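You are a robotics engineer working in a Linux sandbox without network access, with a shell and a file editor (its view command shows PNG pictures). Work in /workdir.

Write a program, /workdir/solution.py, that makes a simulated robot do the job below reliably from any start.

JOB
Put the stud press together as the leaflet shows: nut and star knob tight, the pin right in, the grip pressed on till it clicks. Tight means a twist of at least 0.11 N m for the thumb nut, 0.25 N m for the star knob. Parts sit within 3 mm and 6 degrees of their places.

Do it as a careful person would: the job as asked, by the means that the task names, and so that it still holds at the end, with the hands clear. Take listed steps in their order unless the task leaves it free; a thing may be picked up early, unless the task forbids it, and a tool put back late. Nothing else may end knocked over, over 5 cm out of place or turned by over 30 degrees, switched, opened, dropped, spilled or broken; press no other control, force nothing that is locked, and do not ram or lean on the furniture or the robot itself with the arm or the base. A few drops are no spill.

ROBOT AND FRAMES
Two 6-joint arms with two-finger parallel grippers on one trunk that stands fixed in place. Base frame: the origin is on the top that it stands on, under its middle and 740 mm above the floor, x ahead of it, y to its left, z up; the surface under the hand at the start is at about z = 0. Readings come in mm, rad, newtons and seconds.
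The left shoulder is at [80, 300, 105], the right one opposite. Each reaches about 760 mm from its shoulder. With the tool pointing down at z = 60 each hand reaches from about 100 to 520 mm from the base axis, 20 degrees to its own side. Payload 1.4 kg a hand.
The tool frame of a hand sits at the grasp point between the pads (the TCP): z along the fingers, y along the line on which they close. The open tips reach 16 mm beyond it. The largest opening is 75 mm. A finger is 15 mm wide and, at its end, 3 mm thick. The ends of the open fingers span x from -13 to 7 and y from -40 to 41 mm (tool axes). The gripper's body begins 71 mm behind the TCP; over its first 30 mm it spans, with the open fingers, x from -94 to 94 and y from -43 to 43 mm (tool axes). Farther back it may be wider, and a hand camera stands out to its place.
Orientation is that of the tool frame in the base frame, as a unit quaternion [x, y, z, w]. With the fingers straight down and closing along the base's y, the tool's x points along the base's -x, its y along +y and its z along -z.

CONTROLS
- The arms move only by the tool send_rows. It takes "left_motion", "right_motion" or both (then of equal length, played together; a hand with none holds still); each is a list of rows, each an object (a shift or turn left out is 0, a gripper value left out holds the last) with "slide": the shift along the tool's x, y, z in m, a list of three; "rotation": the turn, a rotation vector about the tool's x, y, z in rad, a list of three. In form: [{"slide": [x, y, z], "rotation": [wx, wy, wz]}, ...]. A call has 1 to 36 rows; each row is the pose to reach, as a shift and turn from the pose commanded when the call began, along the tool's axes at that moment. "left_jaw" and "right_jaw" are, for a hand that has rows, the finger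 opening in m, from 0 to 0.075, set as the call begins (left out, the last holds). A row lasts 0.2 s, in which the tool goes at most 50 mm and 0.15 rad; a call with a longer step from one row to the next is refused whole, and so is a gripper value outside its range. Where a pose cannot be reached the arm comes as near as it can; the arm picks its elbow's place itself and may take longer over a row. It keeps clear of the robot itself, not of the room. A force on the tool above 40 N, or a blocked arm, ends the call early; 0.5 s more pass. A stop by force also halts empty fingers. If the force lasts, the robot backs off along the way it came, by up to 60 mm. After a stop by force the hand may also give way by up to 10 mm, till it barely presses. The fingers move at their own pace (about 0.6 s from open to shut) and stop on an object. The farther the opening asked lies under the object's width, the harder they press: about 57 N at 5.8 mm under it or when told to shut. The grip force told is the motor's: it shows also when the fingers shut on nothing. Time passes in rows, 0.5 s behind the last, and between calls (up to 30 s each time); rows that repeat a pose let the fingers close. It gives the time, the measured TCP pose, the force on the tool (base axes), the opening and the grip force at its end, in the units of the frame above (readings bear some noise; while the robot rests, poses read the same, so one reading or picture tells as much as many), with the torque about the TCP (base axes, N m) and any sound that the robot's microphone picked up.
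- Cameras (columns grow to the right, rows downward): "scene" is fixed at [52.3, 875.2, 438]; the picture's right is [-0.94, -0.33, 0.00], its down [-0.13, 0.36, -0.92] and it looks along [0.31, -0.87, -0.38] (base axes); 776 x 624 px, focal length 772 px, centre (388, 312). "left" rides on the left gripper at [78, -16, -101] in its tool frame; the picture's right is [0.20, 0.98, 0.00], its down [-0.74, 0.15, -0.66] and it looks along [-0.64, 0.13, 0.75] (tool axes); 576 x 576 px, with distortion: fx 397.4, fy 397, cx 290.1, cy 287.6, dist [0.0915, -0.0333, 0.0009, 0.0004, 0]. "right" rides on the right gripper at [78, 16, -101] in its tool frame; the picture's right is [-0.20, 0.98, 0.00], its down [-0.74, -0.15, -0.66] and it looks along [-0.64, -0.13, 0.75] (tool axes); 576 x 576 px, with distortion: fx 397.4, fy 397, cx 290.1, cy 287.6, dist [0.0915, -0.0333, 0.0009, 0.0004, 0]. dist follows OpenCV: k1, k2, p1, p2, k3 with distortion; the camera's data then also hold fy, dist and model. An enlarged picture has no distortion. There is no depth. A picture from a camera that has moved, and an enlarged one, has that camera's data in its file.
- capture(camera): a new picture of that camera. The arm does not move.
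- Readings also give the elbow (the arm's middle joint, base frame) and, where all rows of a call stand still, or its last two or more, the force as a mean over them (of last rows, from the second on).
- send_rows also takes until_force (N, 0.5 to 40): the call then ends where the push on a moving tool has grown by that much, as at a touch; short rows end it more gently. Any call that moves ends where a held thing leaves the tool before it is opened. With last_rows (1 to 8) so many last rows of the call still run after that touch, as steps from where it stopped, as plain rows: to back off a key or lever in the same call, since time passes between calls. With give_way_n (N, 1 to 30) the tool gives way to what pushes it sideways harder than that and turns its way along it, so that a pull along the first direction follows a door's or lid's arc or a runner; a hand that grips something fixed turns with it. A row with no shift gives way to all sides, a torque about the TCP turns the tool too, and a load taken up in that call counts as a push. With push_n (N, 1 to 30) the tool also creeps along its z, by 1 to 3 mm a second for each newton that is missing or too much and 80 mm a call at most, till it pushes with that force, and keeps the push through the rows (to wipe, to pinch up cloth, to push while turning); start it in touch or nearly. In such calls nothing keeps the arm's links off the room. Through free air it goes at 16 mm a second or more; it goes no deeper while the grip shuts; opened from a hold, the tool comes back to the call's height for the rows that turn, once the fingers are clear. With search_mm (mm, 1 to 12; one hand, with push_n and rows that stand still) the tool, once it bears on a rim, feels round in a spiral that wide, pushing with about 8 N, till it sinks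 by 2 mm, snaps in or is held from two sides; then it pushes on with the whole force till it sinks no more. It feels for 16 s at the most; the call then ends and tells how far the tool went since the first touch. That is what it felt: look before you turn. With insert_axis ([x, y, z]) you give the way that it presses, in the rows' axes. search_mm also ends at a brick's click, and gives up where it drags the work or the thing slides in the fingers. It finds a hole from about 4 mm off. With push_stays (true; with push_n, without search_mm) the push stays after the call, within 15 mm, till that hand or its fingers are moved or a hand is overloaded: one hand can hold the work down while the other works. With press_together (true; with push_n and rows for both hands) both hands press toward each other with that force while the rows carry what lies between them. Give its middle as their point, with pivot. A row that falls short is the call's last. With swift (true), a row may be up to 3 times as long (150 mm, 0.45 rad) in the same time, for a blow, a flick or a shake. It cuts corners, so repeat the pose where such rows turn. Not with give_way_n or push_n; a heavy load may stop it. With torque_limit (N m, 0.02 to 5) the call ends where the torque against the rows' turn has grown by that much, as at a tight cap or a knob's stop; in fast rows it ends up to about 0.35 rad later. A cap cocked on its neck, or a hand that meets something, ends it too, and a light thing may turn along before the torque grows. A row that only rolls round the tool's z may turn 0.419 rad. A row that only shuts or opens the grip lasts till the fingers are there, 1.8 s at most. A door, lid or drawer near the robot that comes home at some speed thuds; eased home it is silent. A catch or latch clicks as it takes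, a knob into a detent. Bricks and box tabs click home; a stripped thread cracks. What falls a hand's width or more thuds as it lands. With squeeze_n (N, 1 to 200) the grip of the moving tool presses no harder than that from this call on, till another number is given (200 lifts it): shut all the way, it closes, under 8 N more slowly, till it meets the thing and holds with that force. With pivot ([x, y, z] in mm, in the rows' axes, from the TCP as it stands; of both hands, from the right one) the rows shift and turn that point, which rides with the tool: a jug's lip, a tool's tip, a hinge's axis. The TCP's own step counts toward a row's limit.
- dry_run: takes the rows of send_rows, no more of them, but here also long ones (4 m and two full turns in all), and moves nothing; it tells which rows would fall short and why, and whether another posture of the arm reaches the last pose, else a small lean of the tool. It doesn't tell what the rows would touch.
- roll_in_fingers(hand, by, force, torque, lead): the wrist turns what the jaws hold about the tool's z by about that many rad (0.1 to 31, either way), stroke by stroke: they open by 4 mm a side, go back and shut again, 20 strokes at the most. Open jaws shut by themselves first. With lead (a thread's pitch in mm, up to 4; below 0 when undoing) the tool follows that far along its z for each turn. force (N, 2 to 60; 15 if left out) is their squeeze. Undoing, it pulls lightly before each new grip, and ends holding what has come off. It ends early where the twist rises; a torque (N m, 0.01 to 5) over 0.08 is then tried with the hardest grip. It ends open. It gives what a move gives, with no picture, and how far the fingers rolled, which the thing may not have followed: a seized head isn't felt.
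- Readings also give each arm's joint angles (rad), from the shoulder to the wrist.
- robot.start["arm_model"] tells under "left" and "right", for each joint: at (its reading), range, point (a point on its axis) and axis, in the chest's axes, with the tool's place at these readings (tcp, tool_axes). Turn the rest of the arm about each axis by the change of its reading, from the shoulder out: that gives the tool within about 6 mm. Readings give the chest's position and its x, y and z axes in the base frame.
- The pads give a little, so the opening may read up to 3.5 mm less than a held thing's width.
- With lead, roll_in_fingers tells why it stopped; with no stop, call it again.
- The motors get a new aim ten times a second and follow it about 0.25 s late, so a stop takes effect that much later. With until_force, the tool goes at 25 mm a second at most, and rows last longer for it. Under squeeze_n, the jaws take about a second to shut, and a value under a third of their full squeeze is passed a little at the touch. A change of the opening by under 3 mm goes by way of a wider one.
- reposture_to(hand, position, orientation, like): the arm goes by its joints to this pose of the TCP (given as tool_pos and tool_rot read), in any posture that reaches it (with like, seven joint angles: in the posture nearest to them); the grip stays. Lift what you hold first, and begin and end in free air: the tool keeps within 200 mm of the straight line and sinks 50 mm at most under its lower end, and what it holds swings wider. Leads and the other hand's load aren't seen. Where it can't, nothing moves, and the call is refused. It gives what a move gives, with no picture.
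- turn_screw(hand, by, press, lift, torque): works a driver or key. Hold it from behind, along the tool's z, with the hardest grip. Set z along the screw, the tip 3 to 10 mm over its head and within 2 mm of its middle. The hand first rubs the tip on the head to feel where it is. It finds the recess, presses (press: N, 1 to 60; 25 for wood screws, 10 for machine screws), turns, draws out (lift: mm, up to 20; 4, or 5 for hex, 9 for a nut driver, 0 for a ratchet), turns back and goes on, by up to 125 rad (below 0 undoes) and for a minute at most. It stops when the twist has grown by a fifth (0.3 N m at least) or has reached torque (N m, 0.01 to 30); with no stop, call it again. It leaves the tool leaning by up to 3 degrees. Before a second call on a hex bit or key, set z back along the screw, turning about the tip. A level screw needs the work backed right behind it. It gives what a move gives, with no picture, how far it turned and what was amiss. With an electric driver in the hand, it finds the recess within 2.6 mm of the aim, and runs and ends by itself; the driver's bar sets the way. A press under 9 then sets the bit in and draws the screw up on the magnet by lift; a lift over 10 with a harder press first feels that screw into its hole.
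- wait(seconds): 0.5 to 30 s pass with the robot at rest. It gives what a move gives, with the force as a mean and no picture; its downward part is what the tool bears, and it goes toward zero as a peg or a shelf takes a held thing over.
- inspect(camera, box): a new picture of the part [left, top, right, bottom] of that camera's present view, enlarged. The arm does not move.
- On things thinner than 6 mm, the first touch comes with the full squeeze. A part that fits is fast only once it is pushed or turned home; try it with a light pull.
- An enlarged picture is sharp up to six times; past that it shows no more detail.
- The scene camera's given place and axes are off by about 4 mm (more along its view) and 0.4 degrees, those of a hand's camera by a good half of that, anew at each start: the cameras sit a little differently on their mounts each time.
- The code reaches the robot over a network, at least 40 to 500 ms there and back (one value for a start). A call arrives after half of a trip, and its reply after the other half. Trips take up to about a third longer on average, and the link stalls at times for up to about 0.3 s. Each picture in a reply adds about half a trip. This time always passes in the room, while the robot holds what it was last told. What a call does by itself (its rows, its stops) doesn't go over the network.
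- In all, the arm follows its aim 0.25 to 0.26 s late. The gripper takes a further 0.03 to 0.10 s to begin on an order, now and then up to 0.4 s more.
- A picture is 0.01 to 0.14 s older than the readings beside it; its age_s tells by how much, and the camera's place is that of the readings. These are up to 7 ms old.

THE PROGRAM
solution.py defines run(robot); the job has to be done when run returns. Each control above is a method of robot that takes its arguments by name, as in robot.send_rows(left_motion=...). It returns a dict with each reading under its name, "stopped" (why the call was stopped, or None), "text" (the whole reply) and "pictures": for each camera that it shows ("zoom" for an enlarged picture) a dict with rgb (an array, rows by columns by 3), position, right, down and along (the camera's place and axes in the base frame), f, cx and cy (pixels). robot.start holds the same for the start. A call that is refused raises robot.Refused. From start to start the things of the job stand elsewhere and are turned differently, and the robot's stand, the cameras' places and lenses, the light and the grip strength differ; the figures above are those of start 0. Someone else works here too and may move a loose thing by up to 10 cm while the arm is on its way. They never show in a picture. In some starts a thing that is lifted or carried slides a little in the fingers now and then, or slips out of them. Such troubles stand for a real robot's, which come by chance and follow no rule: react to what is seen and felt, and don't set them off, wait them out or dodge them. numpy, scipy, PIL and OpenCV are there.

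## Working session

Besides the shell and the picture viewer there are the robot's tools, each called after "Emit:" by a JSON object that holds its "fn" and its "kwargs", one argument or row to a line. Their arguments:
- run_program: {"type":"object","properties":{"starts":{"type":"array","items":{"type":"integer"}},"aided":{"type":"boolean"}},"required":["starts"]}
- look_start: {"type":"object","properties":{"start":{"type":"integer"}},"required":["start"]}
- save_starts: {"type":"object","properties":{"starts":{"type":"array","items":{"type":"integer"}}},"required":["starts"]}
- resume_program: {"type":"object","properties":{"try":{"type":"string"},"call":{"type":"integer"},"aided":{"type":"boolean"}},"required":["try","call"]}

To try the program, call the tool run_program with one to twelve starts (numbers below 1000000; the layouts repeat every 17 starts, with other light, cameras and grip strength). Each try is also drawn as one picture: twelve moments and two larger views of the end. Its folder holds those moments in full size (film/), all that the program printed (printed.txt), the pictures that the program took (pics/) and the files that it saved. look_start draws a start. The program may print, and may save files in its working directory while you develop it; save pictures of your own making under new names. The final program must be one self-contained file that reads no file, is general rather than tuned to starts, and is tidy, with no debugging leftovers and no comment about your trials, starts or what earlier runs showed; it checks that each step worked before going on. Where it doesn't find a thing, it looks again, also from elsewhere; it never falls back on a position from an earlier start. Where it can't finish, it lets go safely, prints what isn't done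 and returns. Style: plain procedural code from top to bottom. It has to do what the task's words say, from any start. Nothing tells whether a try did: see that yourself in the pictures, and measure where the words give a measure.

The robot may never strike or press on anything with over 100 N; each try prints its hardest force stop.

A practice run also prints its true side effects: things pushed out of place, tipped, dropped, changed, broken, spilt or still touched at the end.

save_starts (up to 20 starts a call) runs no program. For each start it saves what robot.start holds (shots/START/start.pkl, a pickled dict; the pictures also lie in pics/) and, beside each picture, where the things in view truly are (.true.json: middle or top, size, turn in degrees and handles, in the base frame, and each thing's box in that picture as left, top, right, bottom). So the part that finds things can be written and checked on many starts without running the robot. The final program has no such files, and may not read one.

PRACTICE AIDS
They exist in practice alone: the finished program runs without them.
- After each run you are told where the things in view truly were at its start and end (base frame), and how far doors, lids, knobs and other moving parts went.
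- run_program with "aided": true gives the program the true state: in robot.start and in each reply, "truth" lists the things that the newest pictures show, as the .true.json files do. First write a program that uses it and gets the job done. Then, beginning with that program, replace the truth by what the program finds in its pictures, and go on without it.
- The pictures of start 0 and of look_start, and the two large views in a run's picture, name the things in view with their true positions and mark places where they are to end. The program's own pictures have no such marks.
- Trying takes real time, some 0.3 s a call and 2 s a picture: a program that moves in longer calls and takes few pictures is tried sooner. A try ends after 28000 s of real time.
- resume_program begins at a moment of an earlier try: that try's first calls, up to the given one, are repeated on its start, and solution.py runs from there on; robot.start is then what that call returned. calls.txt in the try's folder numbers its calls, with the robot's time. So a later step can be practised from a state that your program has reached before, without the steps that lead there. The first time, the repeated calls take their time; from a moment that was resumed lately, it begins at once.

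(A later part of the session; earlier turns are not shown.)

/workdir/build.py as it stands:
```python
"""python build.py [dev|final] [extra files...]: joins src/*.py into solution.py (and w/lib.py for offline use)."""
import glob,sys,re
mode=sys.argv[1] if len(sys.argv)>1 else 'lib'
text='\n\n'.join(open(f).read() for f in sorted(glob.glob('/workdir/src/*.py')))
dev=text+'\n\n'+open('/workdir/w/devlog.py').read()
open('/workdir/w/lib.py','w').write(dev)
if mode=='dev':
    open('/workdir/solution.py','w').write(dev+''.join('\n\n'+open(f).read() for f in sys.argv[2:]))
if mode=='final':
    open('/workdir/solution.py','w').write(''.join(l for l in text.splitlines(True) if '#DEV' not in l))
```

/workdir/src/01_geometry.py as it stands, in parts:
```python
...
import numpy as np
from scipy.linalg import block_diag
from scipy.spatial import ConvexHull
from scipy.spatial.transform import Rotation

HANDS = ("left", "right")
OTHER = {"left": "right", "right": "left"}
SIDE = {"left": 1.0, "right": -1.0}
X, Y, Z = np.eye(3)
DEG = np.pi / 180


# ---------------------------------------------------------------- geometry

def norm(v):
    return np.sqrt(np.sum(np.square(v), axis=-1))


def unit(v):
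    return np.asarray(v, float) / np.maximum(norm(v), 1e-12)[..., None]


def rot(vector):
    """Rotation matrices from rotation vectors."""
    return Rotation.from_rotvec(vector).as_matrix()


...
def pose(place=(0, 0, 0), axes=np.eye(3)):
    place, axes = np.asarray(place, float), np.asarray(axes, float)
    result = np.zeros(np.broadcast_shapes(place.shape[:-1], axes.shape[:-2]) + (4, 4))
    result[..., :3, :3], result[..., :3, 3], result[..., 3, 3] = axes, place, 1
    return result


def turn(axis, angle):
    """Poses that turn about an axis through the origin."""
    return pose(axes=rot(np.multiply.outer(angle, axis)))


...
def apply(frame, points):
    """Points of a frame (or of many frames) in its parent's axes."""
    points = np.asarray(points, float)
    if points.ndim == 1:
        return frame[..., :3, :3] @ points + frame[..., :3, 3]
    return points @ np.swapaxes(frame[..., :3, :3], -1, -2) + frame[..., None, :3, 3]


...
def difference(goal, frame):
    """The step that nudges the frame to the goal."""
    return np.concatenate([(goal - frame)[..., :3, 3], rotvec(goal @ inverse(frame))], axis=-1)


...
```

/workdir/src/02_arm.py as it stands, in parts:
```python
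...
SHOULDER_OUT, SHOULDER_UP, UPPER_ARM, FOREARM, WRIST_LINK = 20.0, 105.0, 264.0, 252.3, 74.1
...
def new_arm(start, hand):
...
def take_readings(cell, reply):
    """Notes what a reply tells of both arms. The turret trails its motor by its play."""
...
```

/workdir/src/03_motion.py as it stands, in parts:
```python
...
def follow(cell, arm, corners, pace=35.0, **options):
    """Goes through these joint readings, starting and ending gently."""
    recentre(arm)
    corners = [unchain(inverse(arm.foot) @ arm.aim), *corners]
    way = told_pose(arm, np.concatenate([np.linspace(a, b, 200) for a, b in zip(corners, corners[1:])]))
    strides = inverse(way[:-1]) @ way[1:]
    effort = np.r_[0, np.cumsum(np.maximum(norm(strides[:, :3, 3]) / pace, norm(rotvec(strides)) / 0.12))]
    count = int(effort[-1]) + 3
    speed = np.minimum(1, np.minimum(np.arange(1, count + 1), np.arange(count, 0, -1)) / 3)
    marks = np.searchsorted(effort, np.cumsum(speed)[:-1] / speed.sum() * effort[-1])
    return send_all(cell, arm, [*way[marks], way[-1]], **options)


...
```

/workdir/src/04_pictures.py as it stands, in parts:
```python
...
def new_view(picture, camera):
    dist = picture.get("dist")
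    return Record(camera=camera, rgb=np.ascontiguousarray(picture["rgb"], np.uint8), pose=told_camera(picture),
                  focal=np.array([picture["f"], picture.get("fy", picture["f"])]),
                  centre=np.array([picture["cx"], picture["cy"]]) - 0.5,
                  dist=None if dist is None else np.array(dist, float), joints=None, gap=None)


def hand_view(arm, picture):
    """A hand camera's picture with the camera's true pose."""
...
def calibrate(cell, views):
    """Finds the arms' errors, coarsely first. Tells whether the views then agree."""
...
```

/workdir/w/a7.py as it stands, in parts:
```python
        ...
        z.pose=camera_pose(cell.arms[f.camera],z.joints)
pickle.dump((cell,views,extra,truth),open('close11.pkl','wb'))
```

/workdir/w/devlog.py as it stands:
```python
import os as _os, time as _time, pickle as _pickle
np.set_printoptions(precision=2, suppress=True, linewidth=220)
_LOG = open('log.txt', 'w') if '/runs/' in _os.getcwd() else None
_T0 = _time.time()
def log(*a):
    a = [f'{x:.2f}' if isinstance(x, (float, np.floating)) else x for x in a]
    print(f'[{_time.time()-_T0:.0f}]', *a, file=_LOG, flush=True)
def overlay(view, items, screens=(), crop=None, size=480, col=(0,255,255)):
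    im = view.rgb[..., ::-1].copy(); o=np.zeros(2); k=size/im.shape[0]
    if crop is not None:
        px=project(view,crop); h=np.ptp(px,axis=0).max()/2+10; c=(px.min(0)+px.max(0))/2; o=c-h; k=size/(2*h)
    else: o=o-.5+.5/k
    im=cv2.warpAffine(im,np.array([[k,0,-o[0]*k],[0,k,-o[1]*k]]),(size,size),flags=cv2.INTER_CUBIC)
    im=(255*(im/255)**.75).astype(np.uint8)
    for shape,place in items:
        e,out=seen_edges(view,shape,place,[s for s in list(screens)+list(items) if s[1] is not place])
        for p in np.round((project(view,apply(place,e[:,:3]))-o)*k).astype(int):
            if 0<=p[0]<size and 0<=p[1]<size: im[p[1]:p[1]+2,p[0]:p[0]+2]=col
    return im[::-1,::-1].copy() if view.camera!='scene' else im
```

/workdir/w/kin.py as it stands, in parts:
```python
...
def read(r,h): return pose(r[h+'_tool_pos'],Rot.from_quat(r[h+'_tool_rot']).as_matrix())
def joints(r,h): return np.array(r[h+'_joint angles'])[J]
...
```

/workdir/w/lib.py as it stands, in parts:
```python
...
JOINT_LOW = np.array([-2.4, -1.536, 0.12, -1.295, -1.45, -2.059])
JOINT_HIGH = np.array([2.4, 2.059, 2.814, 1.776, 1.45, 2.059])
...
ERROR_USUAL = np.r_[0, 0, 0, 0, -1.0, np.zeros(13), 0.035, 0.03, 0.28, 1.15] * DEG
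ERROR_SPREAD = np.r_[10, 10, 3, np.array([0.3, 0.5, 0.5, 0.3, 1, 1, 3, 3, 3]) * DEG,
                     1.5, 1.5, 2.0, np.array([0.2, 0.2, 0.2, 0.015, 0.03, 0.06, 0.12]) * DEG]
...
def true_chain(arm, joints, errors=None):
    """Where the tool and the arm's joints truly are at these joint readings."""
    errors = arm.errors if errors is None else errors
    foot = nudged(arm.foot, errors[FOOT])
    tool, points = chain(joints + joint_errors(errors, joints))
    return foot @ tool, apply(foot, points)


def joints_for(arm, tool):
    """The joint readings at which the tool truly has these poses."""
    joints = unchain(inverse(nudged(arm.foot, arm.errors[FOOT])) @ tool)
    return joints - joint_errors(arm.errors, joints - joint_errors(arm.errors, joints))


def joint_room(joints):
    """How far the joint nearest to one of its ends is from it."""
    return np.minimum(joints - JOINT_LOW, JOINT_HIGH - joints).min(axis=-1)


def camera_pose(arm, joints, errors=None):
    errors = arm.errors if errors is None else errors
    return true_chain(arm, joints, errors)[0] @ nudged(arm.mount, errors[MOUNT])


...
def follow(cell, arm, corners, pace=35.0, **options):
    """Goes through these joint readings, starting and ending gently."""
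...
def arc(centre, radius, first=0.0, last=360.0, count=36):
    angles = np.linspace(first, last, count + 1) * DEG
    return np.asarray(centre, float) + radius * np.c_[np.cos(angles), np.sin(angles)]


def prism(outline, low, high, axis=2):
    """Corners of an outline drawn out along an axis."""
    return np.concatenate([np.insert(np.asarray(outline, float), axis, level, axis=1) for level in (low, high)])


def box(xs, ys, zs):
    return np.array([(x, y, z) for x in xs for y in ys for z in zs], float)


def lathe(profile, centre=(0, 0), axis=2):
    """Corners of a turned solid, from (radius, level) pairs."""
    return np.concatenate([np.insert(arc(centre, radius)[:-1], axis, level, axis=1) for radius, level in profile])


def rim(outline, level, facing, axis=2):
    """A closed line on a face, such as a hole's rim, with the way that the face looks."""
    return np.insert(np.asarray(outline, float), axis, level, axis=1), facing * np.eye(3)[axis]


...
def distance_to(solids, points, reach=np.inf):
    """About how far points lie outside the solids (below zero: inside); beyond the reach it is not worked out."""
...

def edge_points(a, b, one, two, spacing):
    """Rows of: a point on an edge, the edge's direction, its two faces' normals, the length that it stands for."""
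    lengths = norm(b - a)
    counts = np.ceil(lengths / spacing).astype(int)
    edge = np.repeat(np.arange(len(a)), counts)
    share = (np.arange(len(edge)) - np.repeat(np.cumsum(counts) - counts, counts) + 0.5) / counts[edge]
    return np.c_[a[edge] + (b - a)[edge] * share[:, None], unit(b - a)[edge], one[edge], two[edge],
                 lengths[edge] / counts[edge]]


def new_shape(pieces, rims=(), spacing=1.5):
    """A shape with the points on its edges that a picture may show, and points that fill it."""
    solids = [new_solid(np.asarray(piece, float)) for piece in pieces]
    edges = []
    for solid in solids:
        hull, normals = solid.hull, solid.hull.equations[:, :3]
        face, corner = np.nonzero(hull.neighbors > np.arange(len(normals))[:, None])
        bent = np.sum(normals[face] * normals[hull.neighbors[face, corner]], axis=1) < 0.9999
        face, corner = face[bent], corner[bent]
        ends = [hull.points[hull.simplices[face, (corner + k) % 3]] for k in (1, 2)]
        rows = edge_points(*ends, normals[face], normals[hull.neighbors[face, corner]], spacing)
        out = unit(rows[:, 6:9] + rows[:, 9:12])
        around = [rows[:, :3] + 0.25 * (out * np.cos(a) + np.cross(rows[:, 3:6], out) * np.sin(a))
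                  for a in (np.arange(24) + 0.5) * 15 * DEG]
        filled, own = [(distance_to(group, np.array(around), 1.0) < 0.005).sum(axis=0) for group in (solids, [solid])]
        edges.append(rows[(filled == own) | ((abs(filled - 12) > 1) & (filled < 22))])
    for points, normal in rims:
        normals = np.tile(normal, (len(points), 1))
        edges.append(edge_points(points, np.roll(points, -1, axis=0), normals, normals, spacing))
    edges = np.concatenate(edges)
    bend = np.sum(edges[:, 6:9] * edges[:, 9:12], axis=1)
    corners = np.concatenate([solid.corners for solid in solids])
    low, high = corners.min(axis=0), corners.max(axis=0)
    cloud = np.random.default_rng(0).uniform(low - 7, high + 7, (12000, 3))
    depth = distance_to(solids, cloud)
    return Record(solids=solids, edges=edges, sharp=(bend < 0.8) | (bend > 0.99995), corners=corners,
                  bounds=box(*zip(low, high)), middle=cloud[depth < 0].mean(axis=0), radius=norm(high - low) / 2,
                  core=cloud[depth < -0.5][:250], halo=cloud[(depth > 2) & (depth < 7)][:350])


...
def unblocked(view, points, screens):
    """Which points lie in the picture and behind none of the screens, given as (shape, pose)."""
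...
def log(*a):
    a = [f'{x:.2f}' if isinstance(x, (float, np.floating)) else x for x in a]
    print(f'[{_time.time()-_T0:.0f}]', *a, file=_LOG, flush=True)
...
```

View /workdir/w/m.png

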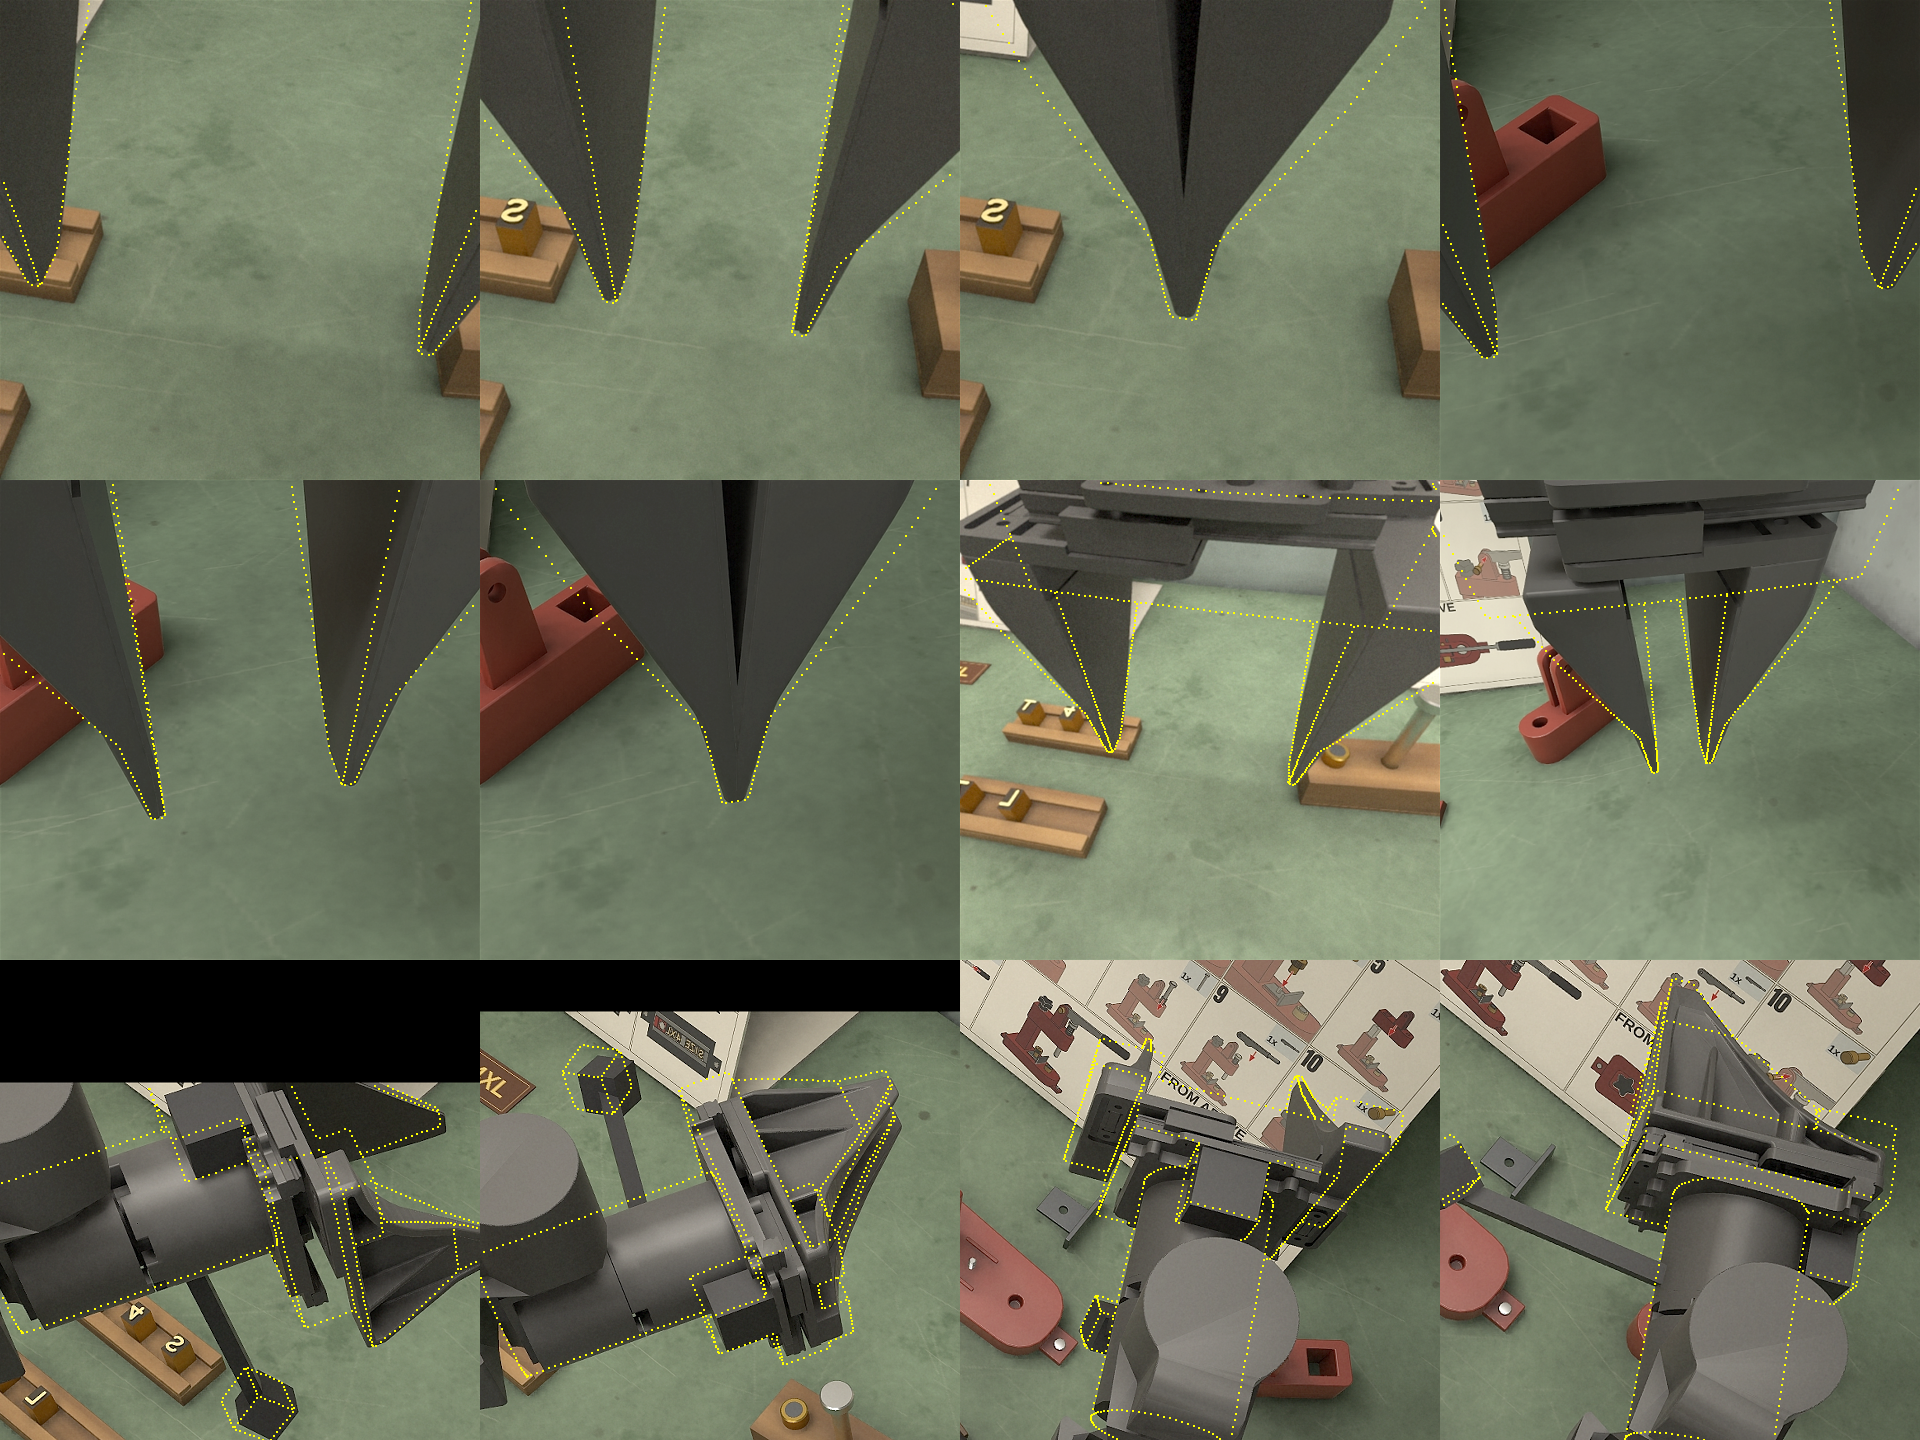

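```bash
cd /workdir && python3 - <<'E'
import re
p='src/01_geometry.py'; s=open(p).read()
s=s.replace("from scipy.spatial import ConvexHull\n","from scipy.sparse.csgraph import dijkstra\nfrom scipy.spatial import ConvexHull, cKDTree\nfrom scipy.spatial.distance import cdist\n")
s=s.replace("from scipy.linalg","from scipy import ndimage\nfrom scipy.linalg")
s=s.replace("DEG = np.pi / 180\n","DEG = np.pi / 180\nRANDOM = np.random.default_rng(0)\n\n\nclass Trouble(Exception):\n    \"\"\"Something did not go as planned; the step is then begun anew.\"\"\"\n")
open(p,'w').write(s)
p='src/05_shapes.py'; s=open(p).read()
s=s.replace('''def edge_points(''','''def skin(solids, spacing):
    """Points spread evenly over the solids' outer faces."""
    faces = np.concatenate([solid.hull.points[solid.hull.simplices] for solid in solids])
    areas = norm(np.cross(faces[:, 1] - faces[:, 0], faces[:, 2] - faces[:, 0])) / 2
    faces = np.repeat(faces, np.ceil(5 * areas / spacing ** 2).astype(int), axis=0)
    points = np.sum(faces * RANDOM.dirichlet([0.7] * 3, len(faces))[..., None], axis=1)
    points = points[np.unique(np.floor(points / spacing) @ [1, 1e3, 1e6], return_index=True)[1]]
    return points[distance_to(solids, points, 1.0) > -0.1]


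def covering_balls(solids, slack):
    """Rows of centre and radius of balls that cover the solids and stand out by no more than slack(centres)."""
    outside = skin(solids, 2.0)
    outside = outside[RANDOM.random(len(outside)) < 6 / slack(outside) ** 2]
    centres = outside[RANDOM.integers(len(outside), size=4000)]
    centres = centres + RANDOM.normal(size=centres.shape) * (slack(centres) * RANDOM.uniform(0.3, 3, len(centres)))[:, None]
    depth = -distance_to(solids, centres)
    balls = np.c_[centres, depth + slack(centres)][depth > 0]
    covers, chosen = cdist(balls[:, :3], outside) < balls[:, 3:], []
    while covers.any():
        chosen.append(covers.sum(axis=1).argmax())
        covers = covers[:, ~covers[chosen[-1]]]
    return balls[chosen]


def edge_points(''')
s=s.replace('''def new_shape(pieces, rims=(), spacing=1.5):
    """A shape with the points on its edges that a picture may show, and points that fill it."""''','''def new_shape(pieces, rims=(), spacing=1.5, slack=lambda centres: np.full(len(centres), 3.0)):
    """A shape with the points on its edges that a picture may show, points in, on and round it, and covering balls."""''')
s=s.replace("np.random.default_rng(0).uniform","RANDOM.uniform")
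s=s.replace("halo=cloud[(depth > 2) & (depth < 7)][:350])","halo=cloud[(depth > 2) & (depth < 7)][:350],\n                  skin=skin(solids, spacing + 0.5), balls=covering_balls(solids, slack))")
open(p,'w').write(s)
E
cat > src/06_parts.py <<'E'
# ---------------------------------------------------------------- the hands, the press and its parts
# The press's frame: on the bench under the column, x toward the die, z up.

BED, SHOULDER, HEAD_HEIGHT = 24.0, 104.0, 40.0
STUD_X, PIVOT_X, BORE_X, PIVOT_Z = 43.2, 52.2, 88.0, 83.2


def hand_shapes():
    """A finger with its pad in the plane y = 0, the gripper's body, and the camera on its stalk in its own frame."""
    tip = box((-3, 6), (0, 2.5), [16])
    knuckle = box((-26, 6.5), (0, 5.5), [-8])
    root = np.r_[box((-62, 7.5), (0, 19), [-41]), box((-62, 7.5), (0, 27), (-58, -64))]
    finger = [np.r_[tip, knuckle], np.r_[knuckle, root], box((-94, -62), (0, 27), (-64, -46))]
    body = [box((-94, 8), (-43, 43), (-84, -60)), lathe([(29, -84), (29, -197)], (-44, 0)),
            box((-94, -70), (-15, 15), (-110, -84))]
    camera = [box((-11, 11), (-11, 11), (-24, -2)), np.r_[box((-4, 4), [0], (-17, -9)), box((-4, 4), [85], (52, 64))]]

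    def slack(centres):
        return np.minimum(1.2 + 0.085 * (16 - centres[:, 2]), 8.0)

    return {"finger": new_shape(finger, slack=slack),
            "thumb": new_shape([piece * [1, -1, 1] for piece in finger], slack=slack),
            "palm": new_shape(body, spacing=4.0, slack=slack),
            "camera": new_shape(camera, spacing=4.0, slack=lambda centres: np.full(len(centres), 7.0))}


def star_lobes():
    lobe = np.r_[[(0, 0), (10.35, -7.52)], arc((15.4, 0), 4.5, -68, 68, 8), [(10.35, 7.52)]]
    return [apply(turn(Z, 72 * DEG * k), prism(lobe, 13.2, 24.5)) for k in range(5)]


def press_shapes():
    bed = np.r_[arc((-28, 28), 12, 87, 180, 8), arc((-28, -28), 12, 180, 273, 8),
                arc((94, -3.1), 30.2, -87, 0, 9), arc((94, 3.1), 30.2, 0, 87, 9)]
    beam = np.r_[arc((-15.6, 12), 6, 90, 180, 5), arc((-15.6, -12), 6, 180, 270, 5), arc((BORE_X, 0), 18, -90, 90, 16)]
    cheek = np.r_[[(PIVOT_X - 15.7, 39.2), (PIVOT_X + 15.7, 39.2)], arc((PIVOT_X, PIVOT_Z), 12.6, 0, 180, 16)]
    bar = np.r_[arc((0, 0), 10.8, 90, 270, 16), [(119.5, -6.6), (119.5, 6.8)]]
    square = 10.8 * np.array([(1, 1), (1, -1), (-1, -1), (-1, 1)])
    return {
        "base": new_shape(
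            [prism(bed, 0, 23.3), box((-16.3, 16.3), (-15.7, 15.7), (23.3, 103.8)),
             box((-9.8, 9.8), (-9.8, 9.8), (103.8, 143.2)), lathe([(3.9, 143.2), (3.9, 153.8), (2.9, 154.8)]),
             lathe([(2.9, 23.3), (2.9, 36.2), (2.1, 37)], (STUD_X, 0)),
             box((-60, -40), (-11.8, 11.8), (0, 6.2)), box((122, 143.8), (-11.8, 11.8), (0, 6.2)),
             box((28, 57), (13.7, 15.7), (23.3, 25.9)), box((28, 57), (-15.7, -13.7), (23.3, 25.9))],
            [rim(arc((BORE_X, 0), 5.5), 23.4, 1)], 2.5),
        "die": new_shape([lathe([(4.3, 0), (5, 0.8), (5, 10)]), lathe([(10, 10), (10, 20.9), (8.8, 22)])],
                         [rim(arc((0, 0), 6.5), 22, 1)]),
        "guide": new_shape([box((-17.8, 18.2), (-12.9, 12.9), (0, 3.8)), box((18.2, 21.9), (-25.9, 25.9), (0, 20))],
                           [rim(arc((0, 0), 3.7), 3.8, 1), rim(arc((0, 0), 3.7), 0, -1)]),
        "nut": new_shape([lathe([(5.9, 0), (5.9, 14)]), lathe([(10.2, 14), (10.2, 24)])],
                         [rim(arc((0, 0), 3), 24, 1), rim(arc((0, 0), 3), 0, -1)]),
        "head": new_shape(
            [prism(beam, 0.4, 39.2), prism(cheek, 4.8, 12.3, 1), prism(cheek, -12.3, -4.8, 1)],
            [rim(outline, level, facing) for level, facing in ((0.3, -1), (39.7, 1))
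             for outline in (arc((BORE_X, 0), 6.6), square)]
            + [rim(arc((PIVOT_X, PIVOT_Z), 4.4), 12.3 * side, side, 1) for side in (1, -1)], 2.0),
        "knob": new_shape([lathe([(12.9, 0), (12.9, 8)]), lathe([(9, 8), (9, 13.2)])] + star_lobes()),
        "spring": new_shape([lathe([(9.2, 0.4), (9.2, 25.6)])],
                            [rim(arc((0, 0), 7.3), 25.6, 1), rim(arc((0, 0), 7.3), 0.4, -1)]),
        "ram": new_shape([lathe([(5, 0), (5.95, 1), (5.95, 100)]), lathe([(11.4, 100), (11.4, 107), (10.5, 108)])]),
        "lever": new_shape(
            [prism(bar, -3.8, 3.8, 1), prism([(20.5, -9), (32.2, -15.8), (40, -15.8), (52, -8.7)], -3.8, 3.8, 1),
             lathe([(8.9, 119.5), (8.9, 124.5)], axis=0), lathe([(5.95, 124.5), (5.95, 158), (4.5, 160)], axis=0)],
            [rim(arc((0, 0), 4.4), 3.8 * side, side, 1) for side in (1, -1)], 2.0),
        "pin": new_shape([lathe([(3, 0), (3.95, 1.5), (3.95, 31)]), lathe([(7.5, 31), (7.5, 42), (6.5, 43)])]),
        "grip": new_shape([lathe([(10.7, 0), (10.7, 75), (8.5, 79), (5, 80)])], [rim(arc((0, 0), 6.2), 0, -1)]),
        "block": new_shape([box((-68, 68), (-25, 25), (0, 35.8))], spacing=3.0),
        "rest": new_shape([box((-24, 24), (-8.5, 3), (0, 4))]
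                          + [box((24 * side, 40 * side), ys, zs) for side in (1, -1)
                             for ys, zs in (((-45, 46), (0, 11.7)), ((15.5, 18.5), (11.7, 16.5)), ((44, 47), (11.7, 16.5)))],
                          spacing=2.5),
    }
E
cat > src/08_travel.py <<'E'
# ---------------------------------------------------------------- keeping clear of things

PARK = np.array([0, -0.7, 1.66, 1.54, 0, 0])
JOINT_LEVER = np.array([400, 400, 300, 220, 170, 90])


def placed_balls(frames, balls):
    centres = apply(frames, balls[:, :3])
    return np.concatenate([centres, np.broadcast_to(balls[:, 3:], centres.shape[:-1] + (1,))], axis=-1)


def hand_pieces(cell, arm, tool, gap):
    """The hand as (shape, pose): its two fingers, its body and its camera."""
    return [(cell.shapes["finger"], tool @ pose(Y * gap / 2)), (cell.shapes["thumb"], tool @ pose(-Y * gap / 2)),
            (cell.shapes["palm"], tool), (cell.shapes["camera"], tool @ arm.mount)]


def arm_balls(cell, arm, joints, gap, load=None):
    """Balls that cover the forearm, the wrist, the hand and its load, (shape, grasp), for each row of joints."""
    tool, points = true_chain(arm, joints)
    pieces = hand_pieces(cell, arm, tool, gap) + ([(load[0], tool @ load[1])] if load else [])
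    elbow, wrist, centre = points[:, 1], points[:, 2], points[:, 3]
    outward = (tool[:, :3, :3] @ rot(-joints[:, 5:] * Z))[:, :, 0]
    links = [(elbow + (wrist - elbow) * share, 58 - 12 * share) for share in np.linspace(0, 1, 7)]
    links += [(centre - 35 * outward, 40), (centre - 62 * outward, 42), ((centre + wrist) / 2 - 45 * outward, 48)]
    links = np.stack([np.c_[place, np.full(len(joints), radius)] for place, radius in links], axis=1)
    return np.concatenate([placed_balls(frames, shape.balls) for shape, frames in pieces] + [links], axis=1)


def load_of(arm):
    return (arm.holds.shape, arm.grasp) if arm.holds else None


def standing_things(cell, without=()):
    """The things whose places are known and that no hand holds."""
    without = [*without, *(arm.holds.name for arm in cell.arms.values() if arm.holds)]
    return [thing for thing in cell.things.values() if thing.pose is not None and thing.name not in without]


def surroundings(cell, arm, without=(), alone=False):
    """What an arm has to keep clear of; alone, the other arm is taken to be parked."""
    points = np.concatenate([cell.clutter] + [apply(thing.pose, thing.shape.skin) for thing in standing_things(cell, without)])
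    other = cell.arms[OTHER[arm.name]]
    posts = [(0, 0, z, 45) for z in range(0, 800, 50)] + [(*other.foot[:2, 3], z, 65) for z in (30, 100)]
    posts += [(*arm.foot[:2, 3], z, 45) for z in (20, 60, 100)]
    balls = arm_balls(cell, other, (PARK if alone else other.joints)[None], other.gap, None if alone else load_of(other))
    return Record(tree=cKDTree(points), balls=np.r_[balls[0], posts])


def ball_clearance(space, balls, reach=25.0):
    """For each row of balls, how far they all are from the bench and the surroundings, up to the reach."""
    flat = balls.reshape(-1, 4)
    away = flat[:, 2].copy()
    for low, high in ((0, 8), (8, 20), (20, 60)):
        chosen = (flat[:, 3] > low) & (flat[:, 3] <= high)
        away[chosen] = np.minimum(away[chosen], space.tree.query(flat[chosen, :3], distance_upper_bound=high + reach)[0])
    near = np.flatnonzero(cKDTree(space.balls[:, :3]).query(flat[:, :3])[0] < flat[:, 3] + reach + 65)
    away[near] = np.minimum(away[near], (cdist(flat[near, :3], space.balls[:, :3]) - space.balls[:, 3]).min(axis=1))
    return np.minimum((away - flat[:, 3]).reshape(len(balls), -1).min(axis=1), reach)


def clearance(cell, space, arm, joints, gap, load=None):
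    return ball_clearance(space, arm_balls(cell, arm, np.atleast_2d(joints), gap, load))


def find_route(cell, arm, goal, gap):
    """Joint readings to go through to the goal, with room to spare wherever its ends allow; None if there are none."""
    space, load = surroundings(cell, arm), load_of(arm)
    ends = np.array([arm.joints, goal])
    at_ends, places = clearance(cell, space, arm, ends, gap, load), true_chain(arm, ends)[0][:, :3, 3]

    def roomy(joints, margin):
        gone = cdist(true_chain(arm, joints)[0][:, :3, 3], places)
        wanted = np.minimum((at_ends - 1.5 + 0.12 * np.maximum(gone - 15, 0)).min(axis=1), margin)
        return clearance(cell, space, arm, joints, gap, load) > wanted

    def passable(a, b, margin):
        way = np.linspace(a, b, int(norm((b - a) * JOINT_LEVER) / 11) + 3)
        return roomy(way[1::6], margin).all() and roomy(way, margin).all()

    for count, scatter, margin in ((0, 0.0, 18), (70, 0.6, 18), (160, 1.2, 14), (240, 1.0, 9)):
        vias = ends[0] + (ends[1] - ends[0]) * np.clip(RANDOM.uniform(-0.5, 1.5, (count, 1)), 0, 1)
        vias += scatter * RANDOM.uniform(0.1, 1, (count, 1)) * RANDOM.normal(
            [0, -0.3, -0.1, 0.1, 0, 0], [0.15, 0.25, 0.3, 0.3, 0.3, 0.3], (count, 6))
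        nodes = np.r_[ends, [PARK], np.clip(vias, JOINT_LOW + 0.03, JOINT_HIGH - 0.03)][:count + 2]
        nodes = nodes[roomy(nodes, margin)]
        lengths = cdist(nodes * JOINT_LEVER, nodes * JOINT_LEVER) + 40
        passed = np.zeros(lengths.shape, bool)
        for _ in range(3 * count + 1):
            before = dijkstra(lengths, indices=1, return_predecessors=True)[1]
            stops = [0]
            while before[stops[-1]] >= 0:
                stops.append(before[stops[-1]])
            for a, b in zip(stops, stops[1:]):
                passed[a, b] = passed[a, b] or passable(nodes[a], nodes[b], margin)
                if not passed[a, b]:
                    lengths[a, b] = lengths[b, a] = 0
                    break
            else:
                if len(stops) > 1:
                    return nodes[stops[1:]]
                break
    return None


def travel(cell, arm, goal, gap=None):
    """Takes the arm to these joint readings by a clear way; an empty hand opens to the gap as it goes."""
    route = find_route(cell, arm, goal, max(arm.gap, gap or 0))
    if route is None:
        raise Trouble(f"the {arm.name} arm has no clear way")
    options = {} if gap is None or abs(gap - arm.gap) < 1.5 else {"jaw": gap}
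    for corner in route:
        reply = follow(cell, arm, [corner], 25.0 if arm.holds else 38.0, **options)
        if reply["stopped"]:
            raise Trouble(f"the {arm.name} arm was stopped on its way: {reply['stopped']}")


def park(cell, arm):
    if norm(arm.joints - PARK) > 0.1:
        travel(cell, arm, PARK)
E
python3 build.py && cd w && cat > sv.py <<'E'
from lib import *
import pickle,time
from types import SimpleNamespace
cell,views,extra,truth=pickle.load(open('close11.pkl','rb'))
t=time.time(); cell.shapes={**hand_shapes(),**press_shapes()}; print(time.time()-t,{k:(len(v.balls),len(v.skin)) for k,v in cell.shapes.items()})
a=cell.arms['left']; a.errors=ERROR_USUAL.copy(); rng=np.random.default_rng(1)
N=60000
p=np.c_[rng.uniform(80,440,N),rng.uniform(-120,480,N),rng.uniform(180,270,N)]
R=rot(np.c_[rng.uniform(-1.3,1.3,(N,2)),np.zeros(N)])@rot(rng.uniform(-3.2,3.2,(N,1))*Z)@rot(Y*np.pi)
q=np.round(joints_for(a,pose(p,R))/DEG)*DEG; q=q[(joint_room(q)>.03)&(abs(q[:,0])<1.6)&(q[:,2]<2.3)]; C=camera_pose(a,q); k=(C[:,2,2]<-.55)&(C[:,2,3]<350); q=q[k]
def ok(q):
    b=arm_balls(cell,a,q,75); h=b[:,:-10]
    return ((b[...,2]-b[...,3]).min(1)>178)&((b[...,0]+b[...,3]-.35*(b[...,2]-180)).max(1)<470)&((norm(b[...,:2])-b[...,3]).min(1)>85)&((norm(h[...,:2]-[60,300])-h[...,3]).min(1)>85)&((b[...,1]-b[...,3]).min(1)>-150)
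q=q[ok(q)][:2500]; q=q[[ok(np.linspace(PARK,x,12)).all() for x in q]]; print(len(q),ok(PARK[None]))
C=camera_pose(a,q)
gx,gy=np.meshgrid(np.arange(-30,571,30),np.arange(-480,481,30),indexing='ij'); G=np.c_[gx.ravel(),gy.ravel(),np.full(gx.size,15)]
W=(norm(G[:,:2]-[60,300])>90)&(norm(G[:,:2]-[60,-300])>90)&(norm(G[:,:2])>60); W=W*np.where(abs(G[:,1])<330,1,.5)
lens=cell.lenses['left']; I=[];J=[]
def jac(f,q):
    T=f(a,q,a.errors); return np.stack([difference(f(a,q,a.errors+1e-3*ERROR_SPREAD*e),T)*1e3 for e in np.eye(22)],-1)
J=jac(camera_pose,q)/np.repeat([.35,.09*DEG],3)[:,None]
for x,c in zip(q,C):
    lens.pose=c; vis=unblocked(lens,G,hand_pieces(cell,a,true_chain(a,x)[0],0)[:3]); d=G-c[:3,3]; r=norm(d); d=unit(d); vis&=d[:,2]<-.55
    M=(np.eye(3)-d[:,:,None]*d[:,None])*(vis*(330/r)**2)[:,None,None]; m=np.array([1,-1,1])
    I.append(M+(M*np.outer(m,m)).reshape(*gx.shape,3,3)[:,::-1].reshape(-1,3,3))
I=np.array(I,np.float32); H=np.swapaxes(J,1,2)@J
amt=np.einsum('nkii,k->n',I,W); H*=np.clip(amt/np.median(amt),0,1)[:,None,None]**3
p=np.c_[rng.uniform(150,450,9000),rng.uniform(-120,300,9000),rng.uniform(10,220,9000)]
R=rot(np.c_[rng.uniform(-1.2,1.2,(9000,2)),np.zeros(9000)])@rot(rng.uniform(-3.2,3.2,(9000,1))*Z)@rot(Y*np.pi)
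w=joints_for(a,pose(p,R)); w=w[joint_room(w)>0][:500]; K=jac(lambda a,q,e:true_chain(a,q,e)[0],w)[:,:3]; K=np.einsum('nij,nik->jk',K,K)/len(w)
def util(Is,Hs):
    cov=(np.log(np.linalg.det(Is+.03*np.eye(3,dtype=np.float32)))*W).sum(-1)/W.sum(); err=np.sqrt(np.einsum('...ij,ji',np.linalg.inv(Hs+np.eye(22)),K))
    return cov-2.5*np.log(err),cov,err
S=[]
for it in range(18*3):
    if len(S)==18: S.pop(0)
    u,c,e=util(I+I[S].sum(0),H+H[S].sum(0)); u[S]=-99; i=u.argmax(); S.append(i)
print(c[i],e[i]); Q=q[S]
cnt=np.linalg.eigvalsh(I[S].sum(0))[:,0].reshape(gx.shape); print(np.round(cnt[::2,16::2],1))
Q=np.r_[[PARK],Q]; D=cdist(Q*JOINT_LEVER*[1,1,1,1.3,1.7,3.3],Q*JOINT_LEVER*[1,1,1,1.3,1.7,3.3])+1e4*np.array([[not ok(np.linspace(x,y,20)).all() for x in Q] for y in Q])
o=list(range(19))+[0]; L=lambda o:D[o[:-1],o[1:]].sum()
for it in range(60000):
    i,j=sorted(rng.integers(1,20,2)); n=o[:i]+o[i:j][::-1]+o[j:]
    if L(n)<L(o)+rng.exponential(200*(1-it/60000)): o=n
print(L(o)); print([tuple(int(v) for v in np.round(x/DEG)) for x in Q[o[1:-1]]])
E
time python3 sv.py
```

```text
3.624849319458008 {'finger': (60, 4261), 'thumb': (62, 4442), 'palm': (58, 2600), 'camera': (14, 274), 'base': (577, 5623), 'die': (12, 488), 'guide': (64, 1056), 'nut': (16, 554), 'head': (314, 4623), 'knob': (55, 1569), 'spring': (15, 548), 'ram': (28, 1399), 'lever': (84, 1499), 'pin': (9, 419), 'grip': (22, 1704), 'block': (251, 2207), 'rest': (176, 1430)}
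0 [False]Traceback (most recent call last):
  File "/workdir/w/sv.py", line 27, in <module>
    amt=np.einsum('nkii,k->n',I,W); H*=np.clip(amt/np.median(amt),0,1)[:,None,None]**3
    return c_einsum(*operands, **kwargs)
ValueError: einstein sum subscripts string contains too many subscripts for operand 0

real	0m5.093s
user	0m5.797s
sys	0m0.511s
```

```bash
cd /workdir/w && cat > t.py <<'E'
from lib import *
import pickle
cell,views,extra,truth=pickle.load(open('close11.pkl','rb'))
cell.shapes=hand_shapes(); a=cell.arms['left']; a.errors=ERROR_USUAL.copy()
for q in (PARK,np.array([0,-.4,1.36,1.54,0,0]),np.array([0.3,-.5,1.5,1.4,0,0])):
    print(true_chain(a,q)); b=arm_balls(cell,a,q[None],75)[0]; print((b[:,:3]-b[:,3:]).min(0),(b[:,:3]+b[:,3:]).max(0),(b[:-10,:3]-b[:-10,3:]).min(0))
E
python3 t.py
```

```text
(array([[ -0.8 ,   0.  ,   0.6 , 219.24],
       [  0.  ,   1.  ,   0.  , 300.  ],
       [ -0.6 ,   0.  ,  -0.8 , 233.61],
       [  0.  ,   0.  ,   0.  ,   1.  ]]), array([[ 78.16, 300.  , 105.33],
       [-95.56, 300.  , 304.12],
       [109.09, 300.  , 451.67],
       [153.88, 300.  , 392.64]]))
[-153.56  227.73  217.04] [270.14 372.06 497.67] [ 65.55 227.73 217.04]
(array([[ -0.8 ,   0.  ,   0.6 , 286.24],
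       [  0.  ,   1.  ,   0.  , 300.  ],
       [ -0.6 ,   0.  ,  -0.8 , 275.47],
       [  0.  ,   0.  ,   0.  ,   1.  ]]), array([[ 78.16, 300.  , 105.33],
       [-28.36, 300.  , 346.89],
       [176.72, 300.  , 493.85],
       [221.34, 300.  , 434.69]]))
[-86.36 227.73 258.88] [337.41 372.06 539.85] [132.66 227.73 258.88]
(array([[ -0.7 ,  -0.3 ,   0.65, 278.99],
       [ -0.22,   0.96,   0.2 , 369.17],
       [ -0.68,  -0.01,  -0.74, 267.11],
       [  0.  ,   0.  ,   0.  ,   1.  ]]), array([[ 77.27, 305.91, 105.32],
       [-47.28, 268.63, 335.08],
       [153.96, 331.62, 473.61],
       [202.04, 346.19, 419.14]]))
[-105.28  210.63  250.98] [335.92 446.21 524.88] [133.52 290.37 250.98]
```

```bash
cd /workdir && python3 - <<'E'
p='src/08_travel.py'; s=open(p).read()
s=s.replace('''    return ball_clearance(space, arm_balls(cell, arm, np.atleast_2d(joints), gap, load))
''','''    """For each row of joints, how far the arm is from the surroundings, and its hand from its own upper arm."""
    joints = np.atleast_2d(joints)
    balls, points = arm_balls(cell, arm, joints, gap, load), true_chain(arm, joints)[1]
    upper, ways = unit(points[:, 1:2] - points[:, :1]), balls[:, :-10, :3] - points[:, :1]
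    ways = ways - upper * np.clip(np.sum(ways * upper, axis=-1, keepdims=True), 0, UPPER_ARM)
    return np.minimum(ball_clearance(space, balls), (norm(ways) - balls[:, :-10, 3]).min(axis=1) - 50)
''')
open(p,'w').write(s)
p='w/sv.py'; s=open(p).read()
s=s.replace("((norm(h[...,:2]-[60,300])-h[...,3]).min(1)>85)","((norm(h[...,:3]-[60,300,130])-h[...,3]).min(1)>110)")
open(p,'w').write(s)
E
python3 build.py; cd w; time python3 sv.py
```

```text
3.5089714527130127 {'finger': (60, 4261), 'thumb': (62, 4442), 'palm': (58, 2600), 'camera': (14, 274), 'base': (577, 5623), 'die': (12, 488), 'guide': (64, 1056), 'nut': (16, 554), 'head': (314, 4623), 'knob': (55, 1569), 'spring': (15, 548), 'ram': (28, 1399), 'lever': (84, 1499), 'pin': (9, 419), 'grip': (22, 1704), 'block': (251, 2207), 'rest': (176, 1430)}
495 [ True]
2.9698229122496262 0.5013505045157464
[[ 0.5  0.3  0.4  0.3 -0.   0.   0.   0.   0. ]
 [ 1.2  0.5  0.5  0.4  0.   0.   0.1  0.1  0.1]
 [ 1.7  2.   1.8  1.2  0.4  0.1  0.1  0.2  0.2]
 [ 2.3  2.4  2.2  1.6  1.3  0.9  0.6  0.3  0.1]
 [ 2.6  1.9  2.3  2.3  1.8  1.2  1.   0.4  0. ]
 [ 1.7  1.9  1.9  2.1  2.   1.8  1.6  0.5  0. ]
 [ 1.7  1.9  1.8  1.7  1.4  1.4  1.3  0.4  0. ]
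 [ 1.4  1.6  2.   1.8  1.8  1.6  1.1  0.5  0.2]
 [ 2.   1.3  2.   1.9  1.8  1.2  0.9  0.4  0.1]
 [ 1.3  1.1  1.3  1.1  1.   0.8  0.5  0.3  0.1]
 [ 1.   1.   0.7  0.5  0.7  0.5  0.2  0.1  0.1]]
7318.727161269288
[(-6, -33, 99, 97, -9, 88), (-9, -17, 94, 92, -25, 103), (-87, -45, 98, 92, 0, 105), (-88, -45, 106, 86, -10, 89), (-50, -12, 94, 94, -43, 70), (-70, 7, 77, 98, -39, 110), (-41, 23, 39, 95, -4, 98), (-32, 14, 63, 92, -15, 113), (12, 2, 70, 98, 5, 81), (41, -1, 72, 94, 1, -106), (-4, -9, 78, 96, 0, -98), (-16, 11, 73, 98, 32, -94), (-17, 18, 66, 92, 41, -91), (-65, 11, 50, 100, -8, -100), (-65, -19, 111, 21, -2, -114), (-20, -3, 96, 43, 60, -78), (-44, -54, 111, 80, 26, -82), (-2, -48, 105, 88, 9, -85)]
real	0m11.302s
user	0m11.590s
sys	0m1.070s
```

```bash
cd /workdir/w && sed -i 's/^N=60000/N=300000/; s/u\[S\]=-99;/u[S]=-99; u[np.digitize(q[:,5],[-.9,.9])!=it%3]=-99;/; s/C\[:,2,3\]<350/C[:,2,3]<360/' sv.py && sed -i 's/q=q\[ok(q)\]\[:2500\]/q=q[np.concatenate([ok(x) for x in np.array_split(q,20)])][:2500]/' sv.py && time python3 sv.py
```

```text
3.034987211227417 {'finger': (60, 4261), 'thumb': (62, 4442), 'palm': (58, 2600), 'camera': (14, 274), 'base': (577, 5623), 'die': (12, 488), 'guide': (64, 1056), 'nut': (16, 554), 'head': (314, 4623), 'knob': (55, 1569), 'spring': (15, 548), 'ram': (28, 1399), 'lever': (84, 1499), 'pin': (9, 419), 'grip': (22, 1704), 'block': (251, 2207), 'rest': (176, 1430)}
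2450 [ True]
3.2976168413228524 0.4603401135021479
[[0.1 0.3 0.3 0.3 0.1 0.  0.  0.  0. ]
 [0.2 0.8 0.8 0.6 0.1 0.1 0.1 0.  0. ]
 [1.6 2.  1.6 1.2 0.1 0.1 0.1 0.  0. ]
 [2.  2.5 2.6 2.6 1.3 1.3 0.9 0.  0. ]
 [2.5 2.5 2.9 2.9 2.6 1.8 1.2 0.8 0.2]
 [3.  2.3 3.  2.6 2.6 2.1 1.3 0.8 0.1]
 [2.  2.3 2.6 2.6 2.4 1.9 1.2 0.6 0.5]
 [2.  2.3 2.4 1.9 2.1 2.3 1.2 1.  0.4]
 [1.5 1.7 1.9 1.7 1.9 1.6 1.3 0.9 0.3]
 [1.6 1.4 1.3 1.3 1.2 1.  0.9 0.5 0.2]
 [0.7 0.9 0.8 0.6 0.6 0.5 0.6 0.3 0.2]]
8337.583465882253
[(17, -52, 101, 95, 27, -49), (46, 2, 85, 84, 46, -111), (26, -8, 87, 99, 34, -115), (-29, 26, 59, 87, 56, -96), (-43, -14, 93, 95, 48, -49), (-41, 4, 79, 94, 54, -5), (-57, -13, 79, 100, 9, -45), (-36, -23, 91, 100, -18, -110), (-6, -17, 83, 100, -5, -112), (-50, -6, 99, 29, 14, -116), (-45, 34, 22, 94, 12, -45), (-47, 7, 66, 96, -19, 21), (-74, 4, 82, 99, -46, 100), (-46, 33, 26, 100, -6, 101), (-16, 5, 67, 100, -1, 110), (28, -27, 93, 97, 6, 104), (-14, -25, 102, 86, -31, 109), (-91, -44, 102, 92, -24, 93)]
real	0m28.666s
user	0m27.492s
sys	0m2.438s
```

```bash
cd /workdir && python3 - <<'E'
p='src/03_motion.py'; s=open(p).read()
s=s.replace("[*way[marks], way[-1]], **options)","[*way[marks], *[way[-1]] * 3], **options)")
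open(p,'w').write(s)
E
cat > w/exp_survey.py <<'E'
SURVEY = np.array([(17, -52, 101, 95, 27, -49), (46, 2, 85, 84, 46, -111), (26, -8, 87, 99, 34, -115), (-29, 26, 59, 87, 56, -96), (-43, -14, 93, 95, 48, -49), (-41, 4, 79, 94, 54, -5), (-57, -13, 79, 100, 9, -45), (-36, -23, 91, 100, -18, -110), (-6, -17, 83, 100, -5, -112), (-50, -6, 99, 29, 14, -116), (-45, 34, 22, 94, 12, -45), (-47, 7, 66, 96, -19, 21), (-74, 4, 82, 99, -46, 100), (-46, 33, 26, 100, -6, 101), (-16, 5, 67, 100, -1, 110), (28, -27, 93, 97, 6, 104), (-14, -25, 102, 86, -31, 109), (-91, -44, 102, 92, -24, 93)])*DEG
def run(robot):
    S=robot.start
    cell=Record(robot=robot,arms={h:new_arm(S,h) for h in HANDS},bench={},seen=[],lenses={h:new_view(S['pictures'][h],h) for h in HANDS})
    take_readings(cell,S)
    truth={t['name']:t for t in S['truth']}
    for h in HANDS:
        a=cell.arms[h]; follow(cell,a,[np.array([0,-.2,1.26,1.6,0,0]),PARK],jaw=4)
    views=[]
    for h in HANDS:
        a=cell.arms[h]; s=SIDE[h]
        for q in SURVEY*[s,1,1,1,s,s]:
            r=follow(cell,a,[q]); 
            if 'short' in r['text']: log(r['text'])
            r=robot.capture(camera=h); truth.update({t['name']:t for t in r.get('truth',[])})
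            views.append(hand_view(a,r['pictures'][h])); log(h,(views[-1].joints-q)/DEG,(views[-1].joints-a.joints)/DEG)
        follow(cell,a,[PARK])
    log(calibrate(cell,views))
    sv=new_view(robot.capture(camera='scene')['pictures']['scene'],'scene')
    cell.robot=None
    _pickle.dump((cell,views,sv,truth),open('survey.pkl','wb'))
E
python3 build.py dev w/exp_survey.py
```

```text
(no output)
```

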